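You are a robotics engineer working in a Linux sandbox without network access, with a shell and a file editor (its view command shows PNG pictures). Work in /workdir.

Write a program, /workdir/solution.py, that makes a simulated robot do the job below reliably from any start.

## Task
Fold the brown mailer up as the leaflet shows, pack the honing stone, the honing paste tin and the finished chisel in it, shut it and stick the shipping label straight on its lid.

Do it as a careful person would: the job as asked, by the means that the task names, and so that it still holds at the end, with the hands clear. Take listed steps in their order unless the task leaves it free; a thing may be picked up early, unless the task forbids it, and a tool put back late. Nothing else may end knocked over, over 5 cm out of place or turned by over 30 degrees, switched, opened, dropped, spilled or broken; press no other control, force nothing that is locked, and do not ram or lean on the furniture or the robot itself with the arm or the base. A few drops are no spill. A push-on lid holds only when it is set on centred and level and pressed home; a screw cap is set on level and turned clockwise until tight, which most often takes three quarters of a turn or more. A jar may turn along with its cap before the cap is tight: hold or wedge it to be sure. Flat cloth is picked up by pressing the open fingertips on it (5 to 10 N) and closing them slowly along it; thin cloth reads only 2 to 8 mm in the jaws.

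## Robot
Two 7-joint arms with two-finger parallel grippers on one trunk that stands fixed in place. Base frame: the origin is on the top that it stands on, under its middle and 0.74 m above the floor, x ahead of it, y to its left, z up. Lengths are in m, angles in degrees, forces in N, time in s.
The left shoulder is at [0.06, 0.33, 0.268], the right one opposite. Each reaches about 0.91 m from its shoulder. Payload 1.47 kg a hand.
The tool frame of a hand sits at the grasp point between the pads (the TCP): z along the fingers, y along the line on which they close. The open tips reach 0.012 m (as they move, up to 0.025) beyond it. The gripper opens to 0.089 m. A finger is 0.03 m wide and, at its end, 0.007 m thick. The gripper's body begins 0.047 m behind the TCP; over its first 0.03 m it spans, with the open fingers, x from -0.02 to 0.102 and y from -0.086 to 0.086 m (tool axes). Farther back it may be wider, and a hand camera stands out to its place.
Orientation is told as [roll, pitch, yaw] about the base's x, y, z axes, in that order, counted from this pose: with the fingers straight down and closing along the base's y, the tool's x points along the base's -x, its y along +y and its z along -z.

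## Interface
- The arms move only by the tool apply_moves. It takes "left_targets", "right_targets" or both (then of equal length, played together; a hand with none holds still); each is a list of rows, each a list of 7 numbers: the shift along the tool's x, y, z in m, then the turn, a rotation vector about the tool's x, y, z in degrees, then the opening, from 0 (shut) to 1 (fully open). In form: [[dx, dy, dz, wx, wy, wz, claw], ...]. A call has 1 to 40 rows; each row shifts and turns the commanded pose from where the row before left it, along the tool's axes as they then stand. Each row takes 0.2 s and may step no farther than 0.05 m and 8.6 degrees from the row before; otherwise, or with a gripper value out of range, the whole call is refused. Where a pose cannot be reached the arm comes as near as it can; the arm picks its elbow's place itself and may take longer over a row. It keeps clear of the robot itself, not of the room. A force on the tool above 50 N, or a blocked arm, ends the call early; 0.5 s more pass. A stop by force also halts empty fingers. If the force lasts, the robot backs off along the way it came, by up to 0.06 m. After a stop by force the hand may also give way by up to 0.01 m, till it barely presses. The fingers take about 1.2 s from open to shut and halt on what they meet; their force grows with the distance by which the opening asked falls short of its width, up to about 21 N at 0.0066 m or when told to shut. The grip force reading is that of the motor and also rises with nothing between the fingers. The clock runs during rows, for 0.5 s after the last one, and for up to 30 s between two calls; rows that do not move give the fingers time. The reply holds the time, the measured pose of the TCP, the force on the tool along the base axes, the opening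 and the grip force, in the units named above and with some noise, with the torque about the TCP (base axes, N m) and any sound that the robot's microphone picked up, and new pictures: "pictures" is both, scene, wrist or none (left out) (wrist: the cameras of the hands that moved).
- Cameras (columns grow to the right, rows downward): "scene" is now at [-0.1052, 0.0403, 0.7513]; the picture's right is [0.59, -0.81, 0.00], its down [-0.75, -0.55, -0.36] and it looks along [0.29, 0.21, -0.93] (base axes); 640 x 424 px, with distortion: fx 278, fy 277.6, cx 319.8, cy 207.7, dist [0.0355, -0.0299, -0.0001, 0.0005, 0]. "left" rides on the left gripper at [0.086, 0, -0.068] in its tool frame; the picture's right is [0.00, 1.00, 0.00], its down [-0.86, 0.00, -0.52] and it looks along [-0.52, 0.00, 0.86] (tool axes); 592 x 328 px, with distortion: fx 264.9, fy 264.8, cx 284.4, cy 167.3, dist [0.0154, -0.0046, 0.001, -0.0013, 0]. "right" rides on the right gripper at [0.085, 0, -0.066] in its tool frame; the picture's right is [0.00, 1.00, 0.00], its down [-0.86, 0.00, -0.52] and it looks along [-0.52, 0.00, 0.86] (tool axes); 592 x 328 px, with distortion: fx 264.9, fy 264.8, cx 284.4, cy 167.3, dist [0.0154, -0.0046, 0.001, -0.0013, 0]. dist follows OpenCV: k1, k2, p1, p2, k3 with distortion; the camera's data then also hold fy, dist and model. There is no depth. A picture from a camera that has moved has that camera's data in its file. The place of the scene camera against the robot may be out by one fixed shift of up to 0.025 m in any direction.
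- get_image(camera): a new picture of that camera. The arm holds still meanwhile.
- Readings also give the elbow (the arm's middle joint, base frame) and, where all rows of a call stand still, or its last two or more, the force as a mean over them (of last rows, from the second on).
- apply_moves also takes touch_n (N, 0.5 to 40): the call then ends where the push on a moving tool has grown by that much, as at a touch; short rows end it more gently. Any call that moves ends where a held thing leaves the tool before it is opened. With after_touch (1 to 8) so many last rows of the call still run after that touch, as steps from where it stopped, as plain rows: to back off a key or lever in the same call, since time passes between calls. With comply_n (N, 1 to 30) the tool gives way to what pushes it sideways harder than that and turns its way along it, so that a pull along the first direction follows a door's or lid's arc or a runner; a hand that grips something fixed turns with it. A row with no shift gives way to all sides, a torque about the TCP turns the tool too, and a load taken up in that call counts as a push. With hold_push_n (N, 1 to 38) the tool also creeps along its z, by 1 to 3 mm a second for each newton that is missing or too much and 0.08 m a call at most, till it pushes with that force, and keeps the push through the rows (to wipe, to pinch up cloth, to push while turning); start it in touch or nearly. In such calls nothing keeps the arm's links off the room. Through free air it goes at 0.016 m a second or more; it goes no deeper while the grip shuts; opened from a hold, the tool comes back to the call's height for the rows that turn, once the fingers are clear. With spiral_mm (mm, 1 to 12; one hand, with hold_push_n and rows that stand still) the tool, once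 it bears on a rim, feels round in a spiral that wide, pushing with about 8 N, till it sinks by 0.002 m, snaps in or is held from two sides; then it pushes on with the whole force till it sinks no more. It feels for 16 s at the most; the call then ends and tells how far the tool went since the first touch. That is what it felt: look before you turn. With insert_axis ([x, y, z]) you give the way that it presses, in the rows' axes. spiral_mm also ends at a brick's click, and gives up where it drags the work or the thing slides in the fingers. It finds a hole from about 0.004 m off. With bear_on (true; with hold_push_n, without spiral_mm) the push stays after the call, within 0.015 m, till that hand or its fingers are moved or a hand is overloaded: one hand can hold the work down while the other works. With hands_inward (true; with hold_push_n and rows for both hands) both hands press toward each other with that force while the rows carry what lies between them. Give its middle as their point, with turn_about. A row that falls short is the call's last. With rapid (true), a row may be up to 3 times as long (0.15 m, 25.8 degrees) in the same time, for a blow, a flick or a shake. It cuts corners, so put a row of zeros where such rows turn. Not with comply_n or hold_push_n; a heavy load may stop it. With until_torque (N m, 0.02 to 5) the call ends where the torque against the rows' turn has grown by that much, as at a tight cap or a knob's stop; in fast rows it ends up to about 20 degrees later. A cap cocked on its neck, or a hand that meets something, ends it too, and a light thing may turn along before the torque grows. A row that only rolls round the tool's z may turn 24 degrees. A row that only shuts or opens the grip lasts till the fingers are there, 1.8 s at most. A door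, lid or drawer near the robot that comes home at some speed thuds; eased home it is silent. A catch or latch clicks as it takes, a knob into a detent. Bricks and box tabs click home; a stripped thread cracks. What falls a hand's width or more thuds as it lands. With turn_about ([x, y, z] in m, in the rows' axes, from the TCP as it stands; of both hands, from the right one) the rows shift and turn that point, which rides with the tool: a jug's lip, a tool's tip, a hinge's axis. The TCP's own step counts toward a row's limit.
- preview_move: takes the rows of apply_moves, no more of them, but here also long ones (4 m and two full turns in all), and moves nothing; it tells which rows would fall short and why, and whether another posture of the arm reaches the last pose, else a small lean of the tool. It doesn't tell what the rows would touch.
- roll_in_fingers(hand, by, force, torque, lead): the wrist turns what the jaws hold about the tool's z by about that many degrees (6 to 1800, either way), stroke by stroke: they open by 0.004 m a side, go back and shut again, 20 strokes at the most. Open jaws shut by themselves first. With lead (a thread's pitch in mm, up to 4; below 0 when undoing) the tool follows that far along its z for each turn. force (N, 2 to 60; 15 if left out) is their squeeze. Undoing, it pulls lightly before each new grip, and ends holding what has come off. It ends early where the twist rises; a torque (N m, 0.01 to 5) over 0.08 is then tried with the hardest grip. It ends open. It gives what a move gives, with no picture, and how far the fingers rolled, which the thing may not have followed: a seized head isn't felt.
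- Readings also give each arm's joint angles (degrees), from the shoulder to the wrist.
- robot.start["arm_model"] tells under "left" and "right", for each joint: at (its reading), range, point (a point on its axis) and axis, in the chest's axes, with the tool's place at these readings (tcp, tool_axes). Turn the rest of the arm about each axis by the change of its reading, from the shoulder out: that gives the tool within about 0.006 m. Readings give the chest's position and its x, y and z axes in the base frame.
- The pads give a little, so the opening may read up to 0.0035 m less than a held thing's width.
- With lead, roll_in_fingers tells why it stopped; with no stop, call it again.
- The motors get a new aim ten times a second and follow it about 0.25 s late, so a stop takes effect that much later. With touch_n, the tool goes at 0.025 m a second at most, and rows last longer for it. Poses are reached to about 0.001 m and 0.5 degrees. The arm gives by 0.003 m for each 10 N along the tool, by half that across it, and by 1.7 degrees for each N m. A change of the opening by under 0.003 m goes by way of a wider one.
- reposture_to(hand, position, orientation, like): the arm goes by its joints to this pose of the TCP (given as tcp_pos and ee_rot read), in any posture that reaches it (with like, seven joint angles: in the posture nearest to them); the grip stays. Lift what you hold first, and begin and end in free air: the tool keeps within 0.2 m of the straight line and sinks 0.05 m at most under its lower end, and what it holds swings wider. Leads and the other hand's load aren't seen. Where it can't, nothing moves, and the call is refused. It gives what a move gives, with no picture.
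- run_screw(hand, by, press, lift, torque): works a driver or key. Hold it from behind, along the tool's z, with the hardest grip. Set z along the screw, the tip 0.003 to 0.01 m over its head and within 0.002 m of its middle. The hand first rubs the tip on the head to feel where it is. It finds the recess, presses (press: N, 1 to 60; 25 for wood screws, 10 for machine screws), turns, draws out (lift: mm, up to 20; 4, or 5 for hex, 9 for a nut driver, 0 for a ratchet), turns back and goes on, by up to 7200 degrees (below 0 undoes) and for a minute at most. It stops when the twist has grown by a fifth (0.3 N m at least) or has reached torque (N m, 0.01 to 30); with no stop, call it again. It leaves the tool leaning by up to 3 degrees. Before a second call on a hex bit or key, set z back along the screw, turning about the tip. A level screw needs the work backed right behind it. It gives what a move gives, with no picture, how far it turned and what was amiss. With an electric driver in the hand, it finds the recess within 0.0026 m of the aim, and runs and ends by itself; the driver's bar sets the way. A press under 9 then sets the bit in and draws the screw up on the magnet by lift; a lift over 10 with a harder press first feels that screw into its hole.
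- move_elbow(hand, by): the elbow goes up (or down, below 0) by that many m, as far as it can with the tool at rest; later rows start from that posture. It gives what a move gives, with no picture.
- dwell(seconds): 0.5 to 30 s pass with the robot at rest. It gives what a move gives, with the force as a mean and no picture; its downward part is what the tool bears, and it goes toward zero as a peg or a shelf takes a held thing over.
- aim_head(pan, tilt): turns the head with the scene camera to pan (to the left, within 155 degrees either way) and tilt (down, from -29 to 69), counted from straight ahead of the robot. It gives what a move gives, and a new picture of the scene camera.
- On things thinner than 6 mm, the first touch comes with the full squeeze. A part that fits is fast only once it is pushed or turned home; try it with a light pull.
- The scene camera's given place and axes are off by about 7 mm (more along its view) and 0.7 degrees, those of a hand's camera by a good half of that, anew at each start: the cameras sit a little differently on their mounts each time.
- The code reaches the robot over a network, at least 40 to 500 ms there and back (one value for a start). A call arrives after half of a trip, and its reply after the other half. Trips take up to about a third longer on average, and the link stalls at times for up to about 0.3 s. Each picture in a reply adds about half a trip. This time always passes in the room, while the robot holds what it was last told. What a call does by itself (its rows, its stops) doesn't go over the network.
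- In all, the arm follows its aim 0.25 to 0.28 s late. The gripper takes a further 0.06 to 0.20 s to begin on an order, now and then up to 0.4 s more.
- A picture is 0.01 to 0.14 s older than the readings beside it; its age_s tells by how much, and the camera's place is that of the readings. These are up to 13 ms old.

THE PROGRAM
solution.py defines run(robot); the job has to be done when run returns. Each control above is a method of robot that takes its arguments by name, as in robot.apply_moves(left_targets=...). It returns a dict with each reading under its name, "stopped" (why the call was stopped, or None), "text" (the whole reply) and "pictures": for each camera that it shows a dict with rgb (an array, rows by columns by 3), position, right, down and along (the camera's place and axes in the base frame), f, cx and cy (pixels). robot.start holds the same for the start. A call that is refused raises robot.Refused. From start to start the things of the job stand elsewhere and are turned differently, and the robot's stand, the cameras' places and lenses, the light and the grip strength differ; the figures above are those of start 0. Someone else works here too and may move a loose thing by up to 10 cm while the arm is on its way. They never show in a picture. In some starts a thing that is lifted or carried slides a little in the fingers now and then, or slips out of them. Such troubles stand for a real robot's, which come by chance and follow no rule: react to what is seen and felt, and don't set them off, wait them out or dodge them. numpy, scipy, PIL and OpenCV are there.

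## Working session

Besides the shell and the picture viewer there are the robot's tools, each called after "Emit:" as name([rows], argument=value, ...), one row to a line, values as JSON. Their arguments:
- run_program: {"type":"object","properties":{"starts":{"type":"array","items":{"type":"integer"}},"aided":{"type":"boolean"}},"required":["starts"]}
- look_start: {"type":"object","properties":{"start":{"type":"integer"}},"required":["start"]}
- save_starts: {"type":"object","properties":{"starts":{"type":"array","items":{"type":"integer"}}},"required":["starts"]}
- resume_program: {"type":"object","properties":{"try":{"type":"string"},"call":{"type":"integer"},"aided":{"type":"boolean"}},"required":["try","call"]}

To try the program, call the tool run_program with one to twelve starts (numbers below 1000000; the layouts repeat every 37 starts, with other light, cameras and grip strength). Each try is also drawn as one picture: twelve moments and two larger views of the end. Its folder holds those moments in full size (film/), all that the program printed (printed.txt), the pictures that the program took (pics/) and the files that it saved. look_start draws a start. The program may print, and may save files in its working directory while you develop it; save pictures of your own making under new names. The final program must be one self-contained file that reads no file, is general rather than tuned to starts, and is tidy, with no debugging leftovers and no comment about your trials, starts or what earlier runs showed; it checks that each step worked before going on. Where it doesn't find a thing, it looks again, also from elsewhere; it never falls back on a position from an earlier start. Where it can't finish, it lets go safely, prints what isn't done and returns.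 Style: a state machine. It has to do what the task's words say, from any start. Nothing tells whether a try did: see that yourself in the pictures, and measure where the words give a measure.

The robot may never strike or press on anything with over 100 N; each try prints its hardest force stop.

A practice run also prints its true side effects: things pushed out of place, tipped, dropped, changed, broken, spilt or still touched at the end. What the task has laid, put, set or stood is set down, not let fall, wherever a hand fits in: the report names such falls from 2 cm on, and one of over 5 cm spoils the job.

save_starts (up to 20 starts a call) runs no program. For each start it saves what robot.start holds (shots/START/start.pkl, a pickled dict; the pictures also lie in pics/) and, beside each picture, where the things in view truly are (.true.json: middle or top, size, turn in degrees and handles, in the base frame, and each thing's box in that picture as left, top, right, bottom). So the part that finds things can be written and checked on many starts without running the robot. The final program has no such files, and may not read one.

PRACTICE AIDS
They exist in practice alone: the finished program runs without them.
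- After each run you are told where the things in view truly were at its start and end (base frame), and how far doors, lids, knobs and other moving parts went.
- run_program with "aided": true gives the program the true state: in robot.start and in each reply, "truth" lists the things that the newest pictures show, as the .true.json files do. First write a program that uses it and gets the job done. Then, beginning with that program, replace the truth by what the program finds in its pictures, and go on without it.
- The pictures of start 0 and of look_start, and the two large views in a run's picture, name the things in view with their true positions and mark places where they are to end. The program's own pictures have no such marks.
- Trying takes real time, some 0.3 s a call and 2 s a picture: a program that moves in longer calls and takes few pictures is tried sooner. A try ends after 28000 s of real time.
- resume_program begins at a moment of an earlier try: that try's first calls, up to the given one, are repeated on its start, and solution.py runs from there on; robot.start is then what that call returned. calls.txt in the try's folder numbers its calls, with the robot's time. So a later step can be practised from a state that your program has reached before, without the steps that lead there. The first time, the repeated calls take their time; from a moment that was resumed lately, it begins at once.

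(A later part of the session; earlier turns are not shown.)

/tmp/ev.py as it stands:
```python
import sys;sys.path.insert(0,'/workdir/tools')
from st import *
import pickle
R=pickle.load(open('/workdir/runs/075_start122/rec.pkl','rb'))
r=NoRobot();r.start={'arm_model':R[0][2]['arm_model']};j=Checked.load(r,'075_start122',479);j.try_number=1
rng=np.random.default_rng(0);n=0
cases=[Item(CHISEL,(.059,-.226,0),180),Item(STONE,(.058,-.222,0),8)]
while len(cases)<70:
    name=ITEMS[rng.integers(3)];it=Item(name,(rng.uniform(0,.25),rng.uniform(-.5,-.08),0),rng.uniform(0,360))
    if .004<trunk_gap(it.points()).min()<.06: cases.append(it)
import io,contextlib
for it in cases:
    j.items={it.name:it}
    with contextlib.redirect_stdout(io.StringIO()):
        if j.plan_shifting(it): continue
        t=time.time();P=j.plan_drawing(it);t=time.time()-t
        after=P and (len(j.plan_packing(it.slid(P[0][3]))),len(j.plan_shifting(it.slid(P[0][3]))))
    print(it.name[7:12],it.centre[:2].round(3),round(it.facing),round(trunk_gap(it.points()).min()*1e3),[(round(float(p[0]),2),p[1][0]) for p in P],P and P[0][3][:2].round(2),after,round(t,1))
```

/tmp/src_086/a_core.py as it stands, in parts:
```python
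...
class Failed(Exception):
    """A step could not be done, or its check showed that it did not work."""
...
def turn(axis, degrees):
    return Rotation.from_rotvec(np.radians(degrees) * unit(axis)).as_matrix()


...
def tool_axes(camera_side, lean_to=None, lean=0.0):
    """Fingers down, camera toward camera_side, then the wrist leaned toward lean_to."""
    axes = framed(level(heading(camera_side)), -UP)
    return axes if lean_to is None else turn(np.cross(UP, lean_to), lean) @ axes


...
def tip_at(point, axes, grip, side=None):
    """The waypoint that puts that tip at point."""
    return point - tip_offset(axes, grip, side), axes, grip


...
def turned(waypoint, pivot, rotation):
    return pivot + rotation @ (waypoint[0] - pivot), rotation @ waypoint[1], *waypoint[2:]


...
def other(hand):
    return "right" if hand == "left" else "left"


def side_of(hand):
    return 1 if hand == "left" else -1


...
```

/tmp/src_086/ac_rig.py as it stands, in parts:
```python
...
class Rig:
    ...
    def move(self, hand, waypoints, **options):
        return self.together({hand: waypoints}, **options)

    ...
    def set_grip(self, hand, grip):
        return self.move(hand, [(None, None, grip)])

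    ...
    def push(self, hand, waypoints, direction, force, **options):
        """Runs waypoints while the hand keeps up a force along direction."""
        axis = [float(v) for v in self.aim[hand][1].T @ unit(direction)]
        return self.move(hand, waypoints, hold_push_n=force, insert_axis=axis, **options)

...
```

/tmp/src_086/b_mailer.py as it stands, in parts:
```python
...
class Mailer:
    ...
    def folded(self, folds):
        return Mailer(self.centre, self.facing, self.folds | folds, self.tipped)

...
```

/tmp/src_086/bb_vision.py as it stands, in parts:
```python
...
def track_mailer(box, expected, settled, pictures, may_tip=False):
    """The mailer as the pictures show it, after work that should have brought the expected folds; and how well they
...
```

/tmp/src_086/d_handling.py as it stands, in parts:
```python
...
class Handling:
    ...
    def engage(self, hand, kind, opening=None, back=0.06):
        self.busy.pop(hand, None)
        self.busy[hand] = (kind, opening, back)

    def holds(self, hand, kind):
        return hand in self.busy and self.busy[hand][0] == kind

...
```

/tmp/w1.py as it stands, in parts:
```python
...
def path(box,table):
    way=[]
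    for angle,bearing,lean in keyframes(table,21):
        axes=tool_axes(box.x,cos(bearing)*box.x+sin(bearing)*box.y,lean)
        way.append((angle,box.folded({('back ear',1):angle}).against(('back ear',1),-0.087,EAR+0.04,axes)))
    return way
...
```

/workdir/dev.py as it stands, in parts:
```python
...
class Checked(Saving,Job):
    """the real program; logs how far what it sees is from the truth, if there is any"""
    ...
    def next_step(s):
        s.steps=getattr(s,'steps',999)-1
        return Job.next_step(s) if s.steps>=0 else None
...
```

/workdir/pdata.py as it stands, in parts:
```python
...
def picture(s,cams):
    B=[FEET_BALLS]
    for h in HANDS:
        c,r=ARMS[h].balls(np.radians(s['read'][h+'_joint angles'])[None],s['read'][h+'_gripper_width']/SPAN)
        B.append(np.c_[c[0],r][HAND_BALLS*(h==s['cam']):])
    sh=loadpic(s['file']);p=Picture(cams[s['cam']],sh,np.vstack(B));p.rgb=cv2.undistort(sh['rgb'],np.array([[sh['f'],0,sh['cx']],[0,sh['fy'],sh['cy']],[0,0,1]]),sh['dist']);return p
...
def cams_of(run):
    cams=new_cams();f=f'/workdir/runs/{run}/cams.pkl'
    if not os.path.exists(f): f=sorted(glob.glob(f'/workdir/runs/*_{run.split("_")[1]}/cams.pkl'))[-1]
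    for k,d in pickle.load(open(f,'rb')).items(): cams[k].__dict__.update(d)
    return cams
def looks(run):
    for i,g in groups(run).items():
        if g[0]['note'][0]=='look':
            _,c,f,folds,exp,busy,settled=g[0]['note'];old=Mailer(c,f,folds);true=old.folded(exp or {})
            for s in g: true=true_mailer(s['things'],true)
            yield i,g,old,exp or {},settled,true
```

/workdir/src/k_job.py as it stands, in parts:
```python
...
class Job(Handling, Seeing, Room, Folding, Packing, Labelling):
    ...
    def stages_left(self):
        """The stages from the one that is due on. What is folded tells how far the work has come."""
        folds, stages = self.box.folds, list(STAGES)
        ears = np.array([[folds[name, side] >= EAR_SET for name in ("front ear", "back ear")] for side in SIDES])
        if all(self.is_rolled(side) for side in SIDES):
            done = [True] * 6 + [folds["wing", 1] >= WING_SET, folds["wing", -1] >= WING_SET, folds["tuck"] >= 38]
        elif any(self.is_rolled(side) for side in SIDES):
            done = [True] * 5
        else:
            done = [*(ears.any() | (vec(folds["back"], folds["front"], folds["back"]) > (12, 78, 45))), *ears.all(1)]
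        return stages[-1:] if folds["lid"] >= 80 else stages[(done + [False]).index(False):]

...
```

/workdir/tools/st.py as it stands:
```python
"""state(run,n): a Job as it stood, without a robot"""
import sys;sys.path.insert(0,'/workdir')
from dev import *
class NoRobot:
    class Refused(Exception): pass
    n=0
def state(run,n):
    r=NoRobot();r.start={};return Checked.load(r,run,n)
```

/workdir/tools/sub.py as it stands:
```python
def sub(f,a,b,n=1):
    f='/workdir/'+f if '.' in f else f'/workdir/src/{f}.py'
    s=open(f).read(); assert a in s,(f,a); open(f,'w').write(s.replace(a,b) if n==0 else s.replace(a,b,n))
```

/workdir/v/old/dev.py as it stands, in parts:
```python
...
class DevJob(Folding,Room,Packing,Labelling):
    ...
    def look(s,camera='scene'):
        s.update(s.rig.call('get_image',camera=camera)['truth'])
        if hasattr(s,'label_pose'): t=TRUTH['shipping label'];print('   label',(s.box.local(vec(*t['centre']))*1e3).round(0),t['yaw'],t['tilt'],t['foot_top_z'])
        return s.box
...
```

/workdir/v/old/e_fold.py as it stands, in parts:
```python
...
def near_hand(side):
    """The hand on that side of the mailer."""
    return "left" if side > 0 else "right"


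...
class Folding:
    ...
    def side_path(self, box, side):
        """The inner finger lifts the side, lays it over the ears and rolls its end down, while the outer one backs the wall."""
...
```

```bash
cd /workdir && ls -t tools | head -40; grep -n "def track_mailer" -A48 src/bb_vision.py; cat tools/replay.py 2>/dev/null | head -60
```

```text
fake.py
lidtouch.py
align.py
sheet.py
sides.py
verify.py
build.py
calls.py
lg.sh
body.py
ev.py
ov.py
sub.py
plan.py
items.py
st.py
pic.py
part.sh
short.py
draw.py
last.sh
layouts.py
mont.py
280:def track_mailer(box, expected, settled, pictures, may_tip=False):
281-    """The mailer as the pictures show it, after work that should have brought the expected folds; and how well they
282-    bear it out. Other folds are tried for those creases, and for any that the pictures speak against."""
283-    def fitted(guess, loose=expected, reaches=FAR_TO_NEAR):
284-        doubts = {name: 2 if name in settled else 8 if name in loose else 3 for name in NAMES}
285-        shape = Shape(fit_mailer(guess, pictures, doubts, reaches))
286-        return shape.merit(pictures), shape.box, *shape.support(pictures)
287-
288-    def best(*fits):
289-        return max(fits, key=lambda fit: fit[0])
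290-
291-    def relocated(guess):
292-        pose = best_pose(*template(guess, pictures[0].eye - guess.centre), [(picture, picture.evidence("card")) for picture in pictures],
293-                         (*box.centre[:2], box.facing), (0.12, 0.12, 40), 0.03)[0]
294-        return guess.moved(pose[:2], pose[2])
295-
296-    guesses = [box.folded(expected)]
297-    merit, seen, votes, counts = fitted(guesses[0])
298-    close = fitted(guesses[0].moved(seen.centre, seen.facing), reaches=FAR_TO_NEAR[2:])
299-    merit, seen, votes, counts = best((merit - 2, seen, votes, counts), close)
300-    if may_tip:
301-        guesses.append(guesses[0].folded({"back": min(guesses[0].folds["back"], 55)}).rocked(1 - box.tipped))
302-        merit, seen, votes, counts = best((merit, seen, votes, counts), fitted(guesses[1], ["back"]))
303-    for _ in range(2):
304-        before = merit
305-        if votes.sum() < 0.12 * counts.sum():
306-            merit, seen, votes, counts = best((merit, seen, votes, counts), *(fitted(relocated(guess)) for guess in guesses))
307-        for name, riders in zip(NAMES[1:], RIDES_ON.T):
308-            if name in expected or (name not in settled and votes[riders].sum() < 0.12 * (counts[riders].sum() - 8)):
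309-                among = riders[RIM_PANEL] | bool(seen.tipped)
310-                guess = max(other_folds(seen, name), key=lambda trial: Shape(trial).merit(pictures, among, 0.004))
311-                if abs(guess.folds[name] - seen.folds[name]) > 4:
312-                    trial = fitted(guess, [*expected, name], FAR_TO_NEAR[2:])
313-                    if trial[0] > merit + 4:
314-                        merit, seen, votes, counts = trial
315-        if merit == before:
316-            break
317-        guesses = [seen]
318-    return seen, votes.sum() / max(counts.sum(), 30)
319-
320-
321-def template(box, eye):
322-    """For best_pose: points on the card of a mailer at the origin, and counter-points just round it as seen from eye."""
323-    shape, points = Shape(box), box.points(0.03)
324-    around = np.vstack([shape.rims + 0.012 * way for way in (shape.outs, shape.normals, -shape.normals)])
325-    around = around[(around[:, 2] > 0) & ~np.any([shape.hides(eye, around + shift, 9).any(1) for shift in 0.005 * np.r_[np.eye(3), -np.eye(3)]], 0)]
326-    around = around[::len(around) // 120 + 1]
327-    return box.local(np.vstack([points, around])), np.r_[np.full(len(points), 1 / len(points)), np.full(len(around), -0.7 / len(around))]
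328-
```

```bash
cd /workdir && cat tools/ev.py | head -50; cat pdata.py | head -50
```

```text
"""ev.py [-a] RUN...: tracker against truth on the looks of runs (default only looks with expected folds)"""
import sys;sys.path.insert(0,'/workdir')
import os;os.environ['OMP_NUM_THREADS']='1';os.environ['OPENBLAS_NUM_THREADS']='1'
from pdata import *
cv2.setNumThreads(1)
from multiprocessing import Pool
def one(arg):
    run,*only=arg.split(':');cams=cams_of(run);o=[];S=[]
    for i,g,old,exp,settled,true in looks(run):
        if (str(i) not in only[0].split(',')) if only else (not exp and '-a' not in sys.argv): continue
        flat={n:0 for n in NAMES[1:] if n not in exp and n not in('front','back','lid') and (abs(true.folds[n])<3 or n[0]=='wing' and true.folds[n]<30) and n not in settled};settled=settled|flat;true=true.folded(flat)
        if exp.get('back')==55: exp['back']=52
        P=[picture(s,cams) for s in g];t=time.process_time();b0=old.folded(settled)
        box,sup=track_mailer(b0,exp,settled.keys()-exp.keys(),P,True);S.append(sup)
        tl=[t['tilt'] for s in g for t in s['things'] if t['name']=='brown mailer']
        bad=any(abs(box.folds[n]-true.folds[n])>6 for n in NAMES[1:]) or np.linalg.norm(box.centre-true.centre)>.004 or box.tipped or only
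        if bad: o.append(f'  {i} {time.process_time()-t:.1f}s sup {sup:.2f} tip {box.tipped}/{tl[:1]} '+diff(box,true,5))
    return f'{run} n={len(S)} min sup {np.sort(S)[:3].round(2)} med {np.median(S):.2f}\n'+'\n'.join(o)
if __name__=='__main__':
    with Pool(2) as p:
        for r in p.imap(one,[a for a in sys.argv[1:] if a[0]!='-']): print(r,flush=True)
"""loads the pictures of a run with their truth, grouped by snap"""
import sys;sys.path.insert(0,'/workdir')
from dev import *
import json
def loadpic(path):
    d=json.load(open(path[:-4]+'.json'))
    for k in ('position','right','down','along','dist'): d[k]=np.array(d[k],float)
    d['rgb']=cv2.imread(path)[:,:,::-1].copy();d['path']=path
    return d
def groups(run):
    S=pickle.load(open(f'/workdir/runs/{run}/shots.pkl','rb'));files=sorted(glob.glob(f'/workdir/runs/{run}/pics/*.png'),key=lambda f:(int(os.path.basename(f).split('_')[0]),f))
    files=files[-len(S):];G={}
    for (n,cam,read,things,note,g),f in zip(S,files):
        assert cam in f,(cam,f)
        G.setdefault(g,[]).append(dict(n=n,cam=cam,read=read,things=things,note=note,file=f))
    return G
START=pickle.load(open('/workdir/shots/33/start.pkl','rb'));ARMS={h:Arm(h,START) for h in HANDS}
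def new_cams(): return {'scene':Camera((.015,.015,.017),.7),**{h:Camera((.003,.003,.005),.4) for h in HANDS}}
def picture(s,cams):
    B=[FEET_BALLS]
    for h in HANDS:
        c,r=ARMS[h].balls(np.radians(s['read'][h+'_joint angles'])[None],s['read'][h+'_gripper_width']/SPAN)
        B.append(np.c_[c[0],r][HAND_BALLS*(h==s['cam']):])
    sh=loadpic(s['file']);p=Picture(cams[s['cam']],sh,np.vstack(B));p.rgb=cv2.undistort(sh['rgb'],np.array([[sh['f'],0,sh['cx']],[0,sh['fy'],sh['cy']],[0,0,1]]),sh['dist']);return p
def overlay(p,box,k=2,reach=.002):
    im=cv2.resize(p.rgb[:,:,::-1],None,fx=k,fy=k,interpolation=cv2.INTER_CUBIC);sh=Shape(box);seen,ac,off,q,_=sh.edges(p,reach)
    rims=sh.rims[seen]+CARD/2*sh.normals[seen]*np.sign((ac*sh.normals[seen]).sum(1))[:,None]
    for uv,qq in zip(p.project(rims),q): cv2.circle(im,tuple(np.round(((uv+.5)*k-.5)*4).astype(int).tolist()),5,(0,255,0) if qq>.5 else (0,255,255) if qq>.25 else (0,0,255),-1,cv2.LINE_AA,2)
    return im
def cams_of(run):
    cams=new_cams();f=f'/workdir/runs/{run}/cams.pkl'
    if not os.path.exists(f): f=sorted(glob.glob(f'/workdir/runs/*_{run.split("_")[1]}/cams.pkl'))[-1]
    for k,d in pickle.load(open(f,'rb')).items(): cams[k].__dict__.update(d)
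    return cams
def looks(run):
    for i,g in groups(run).items():
        if g[0]['note'][0]=='look':
            _,c,f,folds,exp,busy,settled=g[0]['note'];old=Mailer(c,f,folds);true=old.folded(exp or {})
            for s in g: true=true_mailer(s['things'],true)
            yield i,g,old,exp or {},settled,true
```

```bash
cd /workdir && cat > tools/evback.py <<'E'
import sys;sys.path.insert(0,'/workdir')
import os;os.environ['OMP_NUM_THREADS']='1';os.environ['OPENBLAS_NUM_THREADS']='1'
from pdata import *
cv2.setNumThreads(1)
from multiprocessing import Pool
def one(run):
    cams=cams_of(run);o=[]
    for i,g,old,exp,settled,true in looks(run):
        busy=g[0]['note'][5]
        if not any(v[0]=='back ear' for v in busy.values()): continue
        tb=[t['now'] for s in g for t in s['things'] if t['name']=='brown mailer back wall']
        P=[picture(s,cams) for s in g];b0=old.folded(settled);r=[]
        variants=[exp] if 'back' in exp else [exp,exp|{'back':87},exp|{'back':83},exp|{'back':91}]
        for e in variants:
            box,sup=track_mailer(b0,e,settled.keys()-e.keys(),P,False);r.append(round(box.folds['back'],1))
        o.append(f"{tb[:1]}{r}")
    return run+' '+' '.join(o).replace('np.float64','')
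if __name__=='__main__':
    with Pool(2) as p:
        for r in p.imap(one,sorted(os.path.basename(d) for a in sys.argv[1:] for d in glob.glob(f'/workdir/runs/{a}_start*') if os.path.isdir(d))): print(r,flush=True)
E
time python tools/evback.py 091 085
```

```text
085_start2223 [87.4][(87.5)] [87.3][(87.3)] [87.4][(87.1), (87.1), (86.9), (87.0)]
085_start2227 [87.6][(88.3)] [87.5][(88.2)] [87.7][(87.8), (87.8), (87.8), (87.9)]
085_start2230 [85.5][(86.4)] [85.4][(86.2)] [85.1][(85.3), (85.2), (85.0), (85.2)]
085_start2236 [87.2][(87.8)] [87.0][(88.4)] [87.2][(87.9), (87.9), (88.5), (87.9)]
085_start2239 [88.7][(88.9)] [88.6][(90.6)] [88.7][(89.3), (89.0), (90.2), (89.0)]
085_start2242 [86.7][(87.6)] [86.5][(86.6)] [86.3][(85.7), (85.7), (85.6), (85.7)]
085_start2245 [85.5][(87.2)] [85.5][(86.9)] [86.0][(86.4), (86.6), (86.0), (86.7)]
085_start2246 [86.0][(86.6)] [86.1][(86.5)] [85.8][(85.8), (85.7), (85.6), (85.8)]
085_start2247 [86.5][(87.2)] [86.5][(87.1)] [86.5][(85.9), (85.8), (85.7), (85.9)]
085_start2248 [86.4][(86.8)] [86.4][(86.4)] [85.9][(85.2), (85.1), (84.7), (85.2)]
085_start2254 [84.9][(85.9)] [85.2][(85.8)] [85.1][(84.4), (84.3), (84.1), (84.5)]
085_start2256 [84.7][(85.7)] [84.6][(86.2)] [84.6][(85.4), (85.3), (85.1), (85.3)]
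091_start4441 [87.2][(87.2)] [87.4][(88.2)] [87.2][(86.9), (86.7), (86.6), (86.9)]
091_start4442 [86.0][(86.8)] [85.9][(86.6)] [86.0][(85.9), (85.8), (85.7), (85.8)]
091_start4448 [86.3][(87.0)] [86.2][(86.3)] [86.5][(85.9), (86.0), (85.7), (86.0)]
091_start4453 [88.7][(88.7)] [88.7][(90.7)] [84.4][(81.0), (81.7), (81.5), (81.4)]
091_start4455 [86.0][(87.0)] [86.2][(86.7)] [86.0][(86.1), (86.1), (85.9), (86.1)]
091_start4458 [85.6][(87.1)] [85.5][(86.5)] [85.5][(85.6), (85.5), (85.5), (85.6)]
091_start4460 [87.3][(87.5)] [87.3][(87.9)] [87.1][(86.8), (86.7), (86.6), (87.1)]
091_start4461 [86.1][(87.3)] [86.0][(87.5)] [85.7][(86.1), (85.8), (85.7), (86.0)]
091_start4464 [87.1][(87.8)] [86.9][(87.7)] [87.0][(87.6), (87.6), (87.5), (87.5)]
091_start4466 [84.8][(86.5)] [84.9][(86.3)] [85.1][(84.5), (84.4), (84.1), (83.8)]
091_start4473 [87.3][(87.2)] [87.3][(87.0)] [87.3][(86.7), (86.7), (86.7), (86.8)]
091_start4476 [87.2][(87.0)] [87.3][(88.4)] [87.4][(87.4), (87.3), (88.0), (87.3)]
real	0m55.367s
user	1m44.779s
sys	0m0.329s
```

```bash
cd /workdir && cat tools/sub.py && python - <<'E'
import sys;sys.path.insert(0,'/workdir/tools')
from sub import sub
sub('e_fold','''        rig.move(hand, way)
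        for _ in range(3):
            box = self.look({"back": BACK_HELD, ear: 89})
            if abs(box.folds["back"] - BACK_HELD) < 2.5:
                return
            rig.move(hand, [turned(rig.aim[hand], box.on("base", BACK, 0), turn(box.y, BACK_HELD - box.folds["back"]))], step=0.01)
        if box.folds["back"] < 80:
            raise Failed("the back wall did not come upright")
''','''        rig.move(hand, way)
        self.look({"back": BACK_HELD, ear: 89})
        self.trim_back_wall(hand)

    def trim_back_wall(self, hand):
        """The hand that has the back ear sets the wall to where a side can roll over it."""
        for _ in range(3):
            box, short = self.box, BACK_HELD - self.box.folds["back"]
            if abs(short) < 1.8:
                return
            self.rig.move(hand, [turned(self.rig.aim[hand], box.on("base", BACK, 0), turn(box.y, 0.85 * short))], step=0.01)
            self.look({"back": BACK_HELD})
        if self.box.folds["back"] < 80:
            raise Failed("the back wall did not come upright")
''')
sub('e_fold','''        box = self.look({("outer", side): 89} | {(kind, side): max(8, box.folds[kind, side]) for kind in ("top", "inner")})
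        way = side_path(box, side)
''','''        self.look({("outer", side): 89} | {(kind, side): max(8, box.folds[kind, side]) for kind in ("top", "inner")})
        if self.holds(holder, "back ear"):
            self.trim_back_wall(holder)
        self.roll_side(side)

    def roll_side(self, side):
        """Rolls the inner wall of an upright side in, and takes its tabs home."""
        rig, hand, holder, box = self.rig, near_hand(side), near_hand(-side), self.box
        way = side_path(box, side)
''')
sub('e_fold','''        rig.set_grip(hand, 0.14)
        rig.move(hand, [(place,)])
        rig.set_grip(hand, 0)
''','''        rig.set_grip(hand, 0.14)
        if rig.clicks == clicks:
            with contextlib.suppress(NoWay):
                self.bear_home(hand)
        if rig.clicks > clicks:
            self.engage(hand, "side wall", 0.3, 0.075)
        rig.move(hand, [(place, axes)], step=0.01)
        rig.set_grip(hand, 0)

    def bear_home(self, hand):
        """The body of the hand bears on the side's top while the fingers keep it rolled. The other hand eases its
        grip meanwhile, so that the back wall can follow its ear."""
        rig, way = self.rig, astride_path(self.box, side_of(hand))
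        rig.move(hand, way[:-1], step=0.008)
        if rig.move(hand, way[-1:], touch_n=8, step=0.004):
            rig.set_grip(other(hand), 0.13)
            rig.push(hand, STILL * 10, -UP, 36)
            rig.set_grip(other(hand), 0)
        rig.move(hand, way[-2::-1], step=0.008)
''')
sub('e_fold','''        rig, clicks, place = self.rig, self.rig.clicks, self.rig.aim[hand][0]''','''        rig, clicks, (place, axes) = self.rig, self.rig.clicks, self.rig.aim[hand]''')
sub('e_fold','''            if rig.clicks > clicks:
                self.engage(hand, "side wall", 0.3, 0.075)
                break
''','''            if rig.clicks > clicks:
                break
''')
sub('c_paths','''def on_side_top(box, side):''','''def astride_path(box, side):
    """The same hand leans so far that its body comes down on the side's top before the fingertips meet the base."""
    return [tip_at(box.at(x, side * EAR, height), tool_axes(box.x, box.x, lean), 0.14)
            for x, height, lean in ((SIDE_X, 0.016, 0), (-0.032, 0.026, 30), (-0.032, 0.012, 30))]


def on_side_top(box, side):''')
sub('c_paths','FRONT_HELD, BACK_HELD = 88, 86.5    #','FRONT_HELD, BACK_HELD = 88, 87      #')
E
cat >> dev.py <<'E'
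if os.path.exists('/workdir/test.py'): exec(open('/workdir/test.py').read(),globals())
E
cat > test.py <<'E'
BACK_HELD=81.5
def _ns(s):
    st=Job.next_step(s)
    return None if st and (st[0].__name__=='fold_wing' or sum(v-1 for v in s.tries.values())>2) else st
Checked.next_step=_ns
E
sed -n 178,275p src/e_fold.py
```

```text
def sub(f,a,b,n=1):
    f='/workdir/'+f if '.' in f else f'/workdir/src/{f}.py'
    s=open(f).read(); assert a in s,(f,a); open(f,'w').write(s.replace(a,b) if n==0 else s.replace(a,b,n))
        hand, way = near_hand(side), lid_back_path(self.box, side)
        self.reach(hand, "lid", way, back=0.04)
        self.rig.move(hand, way + way[-2::-1], step=0.03)
        self.let_go(hand)
        self.look({"lid": -14, "back": self.box.folds["back"]})

    def fold_side(self, side):
        """The other hand holds the back wall upright for the first side, and the first side for the second."""
        rig, hand, holder = self.rig, near_hand(side), near_hand(-side)
        self.bring("sides")
        if not self.holds(holder, "side wall"):
            self.stand_by(hand, holder)
            self.look()
            if self.is_rolled(-side):
                self.grasp(holder, "side wall", [on_side_wall(self.box, -side, 0.35)], 0.8)
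            else:
                self.take_back_ear(-side)
        if self.box.folds["lid"] > -7:
            self.bend_lid_back(side)
        box = self.box
        way = side_path(box, side)
        self.unsettle(*side_panels(side))
        self.latched.discard(side)
        if box.folds["outer", side] < 15:
            below = under_side(box, side)
            self.reach(hand, "side", [moved(below, 0.03 * side * box.y + 0.004 * UP), *way])
            lift = [turned(rig.aim[holder], box.on("base", 0, -side * SIDE), turn(side * box.x, tilt)) for tilt in np.linspace(0, 10, 6)]
            rig.move(holder, lift)
            rig.move(hand, [below], step=0.015)
            rig.together({holder: lift[::-1], hand: [(below[0] + (way[0][0] - below[0]) * part,) for part in np.linspace(0, 1, 6) ** 2]})
        else:
            self.reach(hand, "side", way)
        rig.move(hand, way[:11], step=0.02)
        self.engage(hand, "side", 0.72, 0.08)
        self.look({("outer", side): 89} | {(kind, side): max(8, box.folds[kind, side]) for kind in ("top", "inner")})
        if self.holds(holder, "back ear"):
            self.trim_back_wall(holder)
        self.roll_side(side)

    def roll_side(self, side):
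        """Rolls the inner wall of an upright side in, and takes its tabs home."""
        rig, hand, holder, box = self.rig, near_hand(side), near_hand(-side), self.box
        way = side_path(box, side)
        if rig.move(hand, way[11:], step=0.015, touch_n=18):
            raise Failed("a side would not roll in")
        shut = on_side_wall(box, side)
        rig.move(hand, [(way[-1][0] + (shut[0] - way[-1][0]) * part, None, way[-1][2] * (1 - part))
                        for part in (0.2, 0.4, 0.6, 0.8, 1)] + STILL * 3)
        self.engage(hand, "side wall", 0.8, 0.075)
        for force in (8, 14, 20):
            if rig.width(hand) > ROLLED_WIDTH:
                rig.push(hand, STILL * 6, side * box.y, force)
        if rig.width(hand) > ROLLED_WIDTH:
            raise Failed("the tabs of a side did not reach their slots")
        clicks = rig.clicks
        self.stroke_home(hand)
        self.settle({("front ear", side): 90, ("back ear", side): 90, "front": 89, "back": 84})
        self.box = self.box.folded({("outer", side): 90})
        if not self.is_rolled(-side):
            self.let_go(holder)
            rig.lift_elbow(hand)
        self.see_side(side, clicks)
        if self.holds(holder, "side wall") and -side not in self.latched:
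            clicks = rig.clicks
            self.stroke_home(holder)
            self.see_side(-side, clicks)

    def stroke_home(self, hand):
        """Strokes the inner wall down with a light grip, till its tabs click. Without that it may spring out again,
        and the fingers must open wide to get free of it."""
        rig, clicks, (place, axes) = self.rig, self.rig.clicks, self.rig.aim[hand]
        for grip in (0.09, 0.07, 0.05):
            rig.set_grip(hand, 0.14)
            rig.move(hand, [(place + 0.013 * UP,)], step=0.005)
            rig.set_grip(hand, grip)
            rig.move(hand, [(place + 0.001 * UP,)] + STILL * 5, step=0.003)
            if rig.clicks > clicks:
                break
        rig.set_grip(hand, 0.14)
        if rig.clicks == clicks:
            with contextlib.suppress(NoWay):
                self.bear_home(hand)
        if rig.clicks > clicks:
            self.engage(hand, "side wall", 0.3, 0.075)
        rig.move(hand, [(place, axes)], step=0.01)
        rig.set_grip(hand, 0)

    def bear_home(self, hand):
        """The body of the hand bears on the side's top while the fingers keep it rolled. The other hand eases its
        grip meanwhile, so that the back wall can follow its ear."""
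        rig, way = self.rig, astride_path(self.box, side_of(hand))
        rig.move(hand, way[:-1], step=0.008)
        if rig.move(hand, way[-1:], touch_n=8, step=0.004):
            rig.set_grip(other(hand), 0.13)
            rig.push(hand, STILL * 10, -UP, 36)
            rig.set_grip(other(hand), 0)
        rig.move(hand, way[-2::-1], step=0.008)
```

Emit:
run_program(starts=[4453,4441,4464], aided=true)

```text
start 4453: the program ran to its end; ended at 581 s after 425 calls; force stops 0; side effects: none; picture: runs/092_start4453/film.png
truly, at the start (base frame, m): brown mailer middle [0.254, -0.261, 0.002], turned 53.0 degrees; honing stone middle [0.215, -0.671, 0.009], turned -165.0 degrees; brown mailer inside top [0.251, -0.258, 0.003], turned 53.0 degrees; honing paste tin middle [0.344, -0.461, 0.009], turned -6.0 degrees; finished chisel middle [0.208, -0.536, 0.01], turned 102.0 degrees; shipping label middle [0.182, 0.086, 0.075], turned 77.0 degrees; brown mailer right inner wall middle [0.379, -0.093, 0.002], turned to 0.0 degrees (shut 90.0, open 0.0); brown mailer right wall top middle [0.359, -0.121, 0.002], turned to 0.0 degrees (shut 90.0, open 0.0); brown mailer right outer wall middle [0.338, -0.148, 0.002], turned to 0.0 degrees (shut 90.0, open 0.0); brown mailer right back ear middle [0.26, -0.1, 0.002], turned to 0.0 degrees (shut 90.0, open 0.0); brown mailer right front ear middle [0.407, -0.21, 0.002], turned to -0.0 degrees (shut 90.0, open 0.0); brown mailer right lid wing middle [0.178, -0.053, 0.002], turned to 0.0 degrees (shut 90.0, open 0.0); label feeder middle [0.15, 0.093, 0.038], turned 77.0 degrees; brown mailer back wall middle [0.179, -0.205, 0.002], turned to -0.0 degrees (shut 90.0, open 0.0); brown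 mailer front wall middle [0.328, -0.316, 0.002], turned to 0.0 degrees (shut 90.0, open 0.0); brown mailer lid middle [0.106, -0.15, 0.002], turned to -0.0 degrees (shut 90.0, open 0.0)
truly, at the end (base frame, m): brown mailer middle [0.394, -0.114, 0.002], turned 101.0 degrees; honing stone middle [0.215, -0.671, 0.009], turned -165.0 degrees; brown mailer inside top [0.39, -0.115, 0.003], turned 101.0 degrees; honing paste tin middle [0.386, -0.505, 0.009], turned -6.0 degrees; finished chisel middle [0.259, -0.58, 0.01], turned 0.0 degrees; shipping label middle [0.182, 0.086, 0.075], turned 77.0 degrees; brown mailer left inner wall middle [0.416, -0.23, 0.069], turned to 70.1 degrees (shut 90.0, open 0.0); brown mailer left wall top middle [0.421, -0.259, 0.054], turned to 37.7 degrees (shut 90.0, open 0.0); brown mailer right inner wall middle [0.372, 0.003, 0.071], turned to 68.9 degrees (shut 90.0, open 0.0); brown mailer right wall top middle [0.367, 0.031, 0.055], turned to 35.2 degrees (shut 90.0, open 0.0); brown mailer left front ear middle [0.449, -0.212, 0.034], turned to 86.2 degrees (shut 90.0, open 0.0); brown mailer right front ear middle [0.41, -0.003, 0.034], turned to 86.5 degrees (shut 90.0, open 0.0); brown mailer left lid wing middle [0.289, -0.256, 0.104], turned to 0.1 degrees (shut 90.0, open 0.0); brown mailer left outer wall middle [0.417, -0.24, 0.026], turned to 51.6 degrees (shut 90.0, open 0.0); brown mailer left back ear middle [0.364, -0.229, 0.041], turned to 85.0 degrees (shut 90.0, open 0.0); brown mailer right outer wall middle [0.37, 0.012, 0.026], turned to 51.8 degrees (shut 90.0, open 0.0)
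truly, parts that move: brown mailer right inner wall turns from 90 (shut) to 0 (open) degrees: 0 at the start, 0 to 116.3 on the way, 68.9 at the end; brown mailer right wall top turns from 90 (shut) to 0 (open) degrees: 0 at the start, -0.6 to 73.3 on the way, 35.2 at the end; brown mailer right outer wall turns from 90 (shut) to 0 (open) degrees: 0 at the start, -0.7 to 90.4 on the way, 51.8 at the end; brown mailer right back ear turns from 90 (shut) to 0 (open) degrees: 0 at the start, -3.4 to 164.7 on the way, 86.1 at the end; brown mailer right front ear turns from 90 (shut) to 0 (open) degrees: -0 at the start, -59.5 to 166 on the way, 86.5 at the end; brown mailer right lid wing turns from 90 (shut) to 0 (open) degrees: 0 at the start, 0 to 1.5 on the way, 1 at the end; brown mailer back wall turns from 90 (shut) to 0 (open) degrees: -0 at the start, -0 to 138.3 on the way, 63.5 at the end; brown mailer front wall turns from 90 (shut) to 0 (open) degrees: 0 at the start, 0 to 159.3 on the way, 85.7 at the end
calls 425 cpu 38 trouble: a side has sprung open | trouble: a finger landed on the back ear | trouble: a finger landed on the back ear | not done: folding the mailer up | not done: packing the honing stone | not done: packing the honing paste tin | not done: packing the finished chisel | not done: shutting the lid | not done: sticking the label on

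start 4441: the program ran to its end; ended at 793 s after 449 calls; force stops 0; side effects: none; picture: runs/092_start4441/film.png
truly, at the start (base frame, m): brown mailer middle [0.235, 0.093, 0.002], turned 115.0 degrees; honing stone middle [0.304, -0.29, 0.009], turned -125.0 degrees; brown mailer inside top [0.231, 0.091, 0.003], turned 115.0 degrees; honing paste tin middle [0.372, -0.136, 0.011], turned -164.0 degrees; finished chisel middle [0.166, -0.137, 0.01], turned 13.0 degrees; shipping label middle [0.156, 0.507, 0.075], turned 119.0 degrees; brown mailer left inner wall middle [0.322, -0.098, 0.002], turned to -0.0 degrees (shut 90.0, open 0.0); brown mailer left wall top middle [0.307, -0.066, 0.002], turned to -0.0 degrees (shut 90.0, open 0.0); brown mailer left front ear middle [0.373, 0.01, 0.002], turned to 0.0 degrees (shut 90.0, open 0.0); brown mailer left outer wall middle [0.293, -0.035, 0.002], turned to 0.0 degrees (shut 90.0, open 0.0); brown mailer left back ear middle [0.206, -0.066, 0.002], turned to 0.0 degrees (shut 90.0, open 0.0); brown mailer right front ear middle [0.263, 0.251, 0.002], turned to 0.0 degrees (shut 90.0, open 0.0); brown mailer front wall middle [0.319, 0.131, 0.002], turned to 0.0 degrees (shut 90.0, open 0.0); brown mailer left lid wing middle [0.116, -0.094, 0.002], turned to 0.0 degrees (shut 90.0, open 0.0); brown mailer right outer wall middle [0.177, 0.22, 0.002], turned to 0.0 degrees (shut 90.0, open 0.0); brown mailer back wall middle [0.15, 0.054, 0.002], turned to -0.0 degrees (shut 90.0, open 0.0)
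truly, at the end (base frame, m): brown mailer middle [0.368, 0.079, 0.002], turned 80.0 degrees; honing stone middle [0.304, -0.29, 0.009], turned -125.0 degrees; brown mailer inside top [0.364, 0.079, 0.003], turned 80.0 degrees; honing paste tin middle [0.361, -0.352, 0.009], turned -128.0 degrees; finished chisel middle [0.282, 0.55, 0.01], turned 135.0 degrees; shipping label middle [0.156, 0.507, 0.075], turned 119.0 degrees; brown mailer right lid wing middle [0.301, 0.213, 0.121], turned to -0.3 degrees (shut 90.0, open 0.0); brown mailer right inner wall middle [0.389, 0.196, 0.069], turned to 71.7 degrees (shut 90.0, open 0.0); brown mailer right wall top middle [0.394, 0.224, 0.054], turned to 35.8 degrees (shut 90.0, open 0.0); brown mailer left wall top middle [0.349, -0.025, 0.065], turned to 78.7 degrees (shut 90.0, open 0.0); brown mailer tuck flap middle [0.249, 0.1, 0.202], turned to -1.2 degrees (shut 90.0, open 0.0); brown mailer right front ear middle [0.421, 0.177, 0.033], turned to 88.3 degrees (shut 90.0, open 0.0); brown mailer left lid wing middle [0.259, -0.024, 0.121], turned to 1.0 degrees (shut 90.0, open 0.0); brown mailer right outer wall middle [0.391, 0.205, 0.026], turned to 51.5 degrees (shut 90.0, open 0.0); brown mailer lid middle [0.28, 0.095, 0.12], turned to -14.4 degrees (shut 90.0, open 0.0); brown mailer right back ear middle [0.35, 0.19, 0.035], turned to 86.8 degrees (shut 90.0, open 0.0)
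truly, parts that move: brown mailer left inner wall turns from 90 (shut) to 0 (open) degrees: -0 at the start, -0 to 109.1 on the way, 100.5 at the end; brown mailer left wall top turns from 90 (shut) to 0 (open) degrees: -0 at the start, -0.7 to 89 on the way, 78.7 at the end; brown mailer left front ear turns from 90 (shut) to 0 (open) degrees: 0 at the start, -73.4 to 164.4 on the way, 89.5 at the end; brown mailer left outer wall turns from 90 (shut) to 0 (open) degrees: 0 at the start, -0.3 to 90.4 on the way, 89.6 at the end; brown mailer left back ear turns from 90 (shut) to 0 (open) degrees: 0 at the start, -3.6 to 171.4 on the way, 89.9 at the end; brown mailer right front ear turns from 90 (shut) to 0 (open) degrees: 0 at the start, -73.4 to 166.3 on the way, 88.3 at the end; brown mailer front wall turns from 90 (shut) to 0 (open) degrees: 0 at the start, 0 to 162.5 on the way, 88.1 at the end; brown mailer left lid wing turns from 90 (shut) to 0 (open) degrees: 0 at the start, 0 to 1.5 on the way, 1 at the end
calls 449 cpu 39 trouble: the mailer has moved under the holding hand | trouble: a side has sprung open | not done: folding the mailer up | not done: packing the honing stone | not done: packing the honing paste tin | not done: packing the finished chisel | not done: shutting the lid | not done: sticking the label on

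start 4464: the program ran to its end; ended at 605 s after 409 calls; force stops 0; side effects: none; picture: runs/092_start4464/film.png
truly, at the start (base frame, m): brown mailer middle [0.269, -0.115, 0.002], turned 87.0 degrees; honing stone middle [0.231, -0.566, 0.009], turned 176.0 degrees; brown mailer inside top [0.265, -0.115, 0.003], turned 87.0 degrees; honing paste tin middle [0.366, -0.405, 0.009], turned 167.0 degrees; finished chisel middle [0.191, -0.469, 0.01], turned 39.0 degrees; shipping label middle [0.156, 0.147, 0.075], turned 56.0 degrees; brown mailer right front ear middle [0.369, 0.012, 0.002], turned to -0.0 degrees (shut 90.0, open 0.0); brown mailer front wall middle [0.362, -0.121, 0.002], turned to 0.0 degrees (shut 90.0, open 0.0); brown mailer right outer wall middle [0.278, 0.025, 0.002], turned to 0.0 degrees (shut 90.0, open 0.0); maple dowel middle [0.187, -0.972, 0.033], turned 90.0 degrees; brown mailer right wall top middle [0.28, 0.06, 0.002], turned to 0.0 degrees (shut 90.0, open 0.0); brown mailer right inner wall middle [0.282, 0.094, 0.002], turned to 0.0 degrees (shut 90.0, open 0.0); maple dowel middle [0.187, -1.014, 0.033], turned 90.0 degrees; brown mailer left front ear middle [0.353, -0.253, 0.002], turned to -0.0 degrees (shut 90.0, open 0.0); brown mailer right back ear middle [0.186, 0.023, 0.002], turned to 0.0 degrees (shut 90.0, open 0.0); dowel rack middle [0.187, -1.035, 0.011], turned 90.0 degrees
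truly, at the end (base frame, m): brown mailer middle [0.365, -0.121, 0.002], turned 80.0 degrees; brown mailer inside top [0.361, -0.12, 0.003], turned 80.0 degrees; honing paste tin middle [0.361, -0.478, 0.009], turned 154.0 degrees; finished chisel middle [0.191, -0.469, 0.01], turned 39.0 degrees; shipping label middle [0.156, 0.147, 0.075], turned 56.0 degrees; brown mailer right lid wing middle [0.3, 0.013, 0.122], turned to 1.0 degrees (shut 90.0, open 0.0); brown mailer right wall top middle [0.384, -0.017, 0.065], turned to 81.9 degrees (shut 90.0, open 0.0); brown mailer left inner wall middle [0.345, -0.236, 0.066], turned to 72.0 degrees (shut 90.0, open 0.0); brown mailer tuck flap middle [0.249, -0.1, 0.203], turned to -1.2 degrees (shut 90.0, open 0.0); brown mailer left wall top middle [0.339, -0.266, 0.055], turned to 40.1 degrees (shut 90.0, open 0.0); brown mailer right front ear middle [0.418, -0.023, 0.033], turned to 89.5 degrees (shut 90.0, open 0.0); brown mailer left lid wing middle [0.257, -0.224, 0.122], turned to 0.2 degrees (shut 90.0, open 0.0); brown mailer right outer wall middle [0.384, -0.014, 0.033], turned to 89.6 degrees (shut 90.0, open 0.0); brown mailer right inner wall middle [0.383, -0.021, 0.034], turned to 97.4 degrees (shut 90.0, open 0.0); brown mailer left front ear middle [0.381, -0.23, 0.033], turned to 89.4 degrees (shut 90.0, open 0.0); brown mailer lid middle [0.278, -0.105, 0.121], turned to -14.1 degrees (shut 90.0, open 0.0)
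truly, parts that move: brown mailer right front ear turns from 90 (shut) to 0 (open) degrees: -0 at the start, -60.4 to 167.5 on the way, 89.5 at the end; brown mailer front wall turns from 90 (shut) to 0 (open) degrees: 0 at the start, 0 to 159.5 on the way, 87.9 at the end; brown mailer right outer wall turns from 90 (shut) to 0 (open) degrees: 0 at the start, -0.1 to 90.4 on the way, 89.6 at the end; brown mailer right wall top turns from 90 (shut) to 0 (open) degrees: 0 at the start, -0.7 to 89.3 on the way, 81.9 at the end; brown mailer right inner wall turns from 90 (shut) to 0 (open) degrees: 0 at the start, 0 to 109.2 on the way, 97.4 at the end; brown mailer left front ear turns from 90 (shut) to 0 (open) degrees: -0 at the start, -60.4 to 167.3 on the way, 89.4 at the end; brown mailer right back ear turns from 90 (shut) to 0 (open) degrees: 0 at the start, -3.4 to 166 on the way, 89.6 at the end; brown mailer left inner wall turns from 90 (shut) to 0 (open) degrees: 0 at the start, 0 to 121 on the way, 72 at the end
calls 409 cpu 33 trouble: a side has sprung open | not done: folding the mailer up | not done: packing the honing stone | not done: packing the honing paste tin | not done: packing the finished chisel | not done: shutting the lid | not done: sticking the label on
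```

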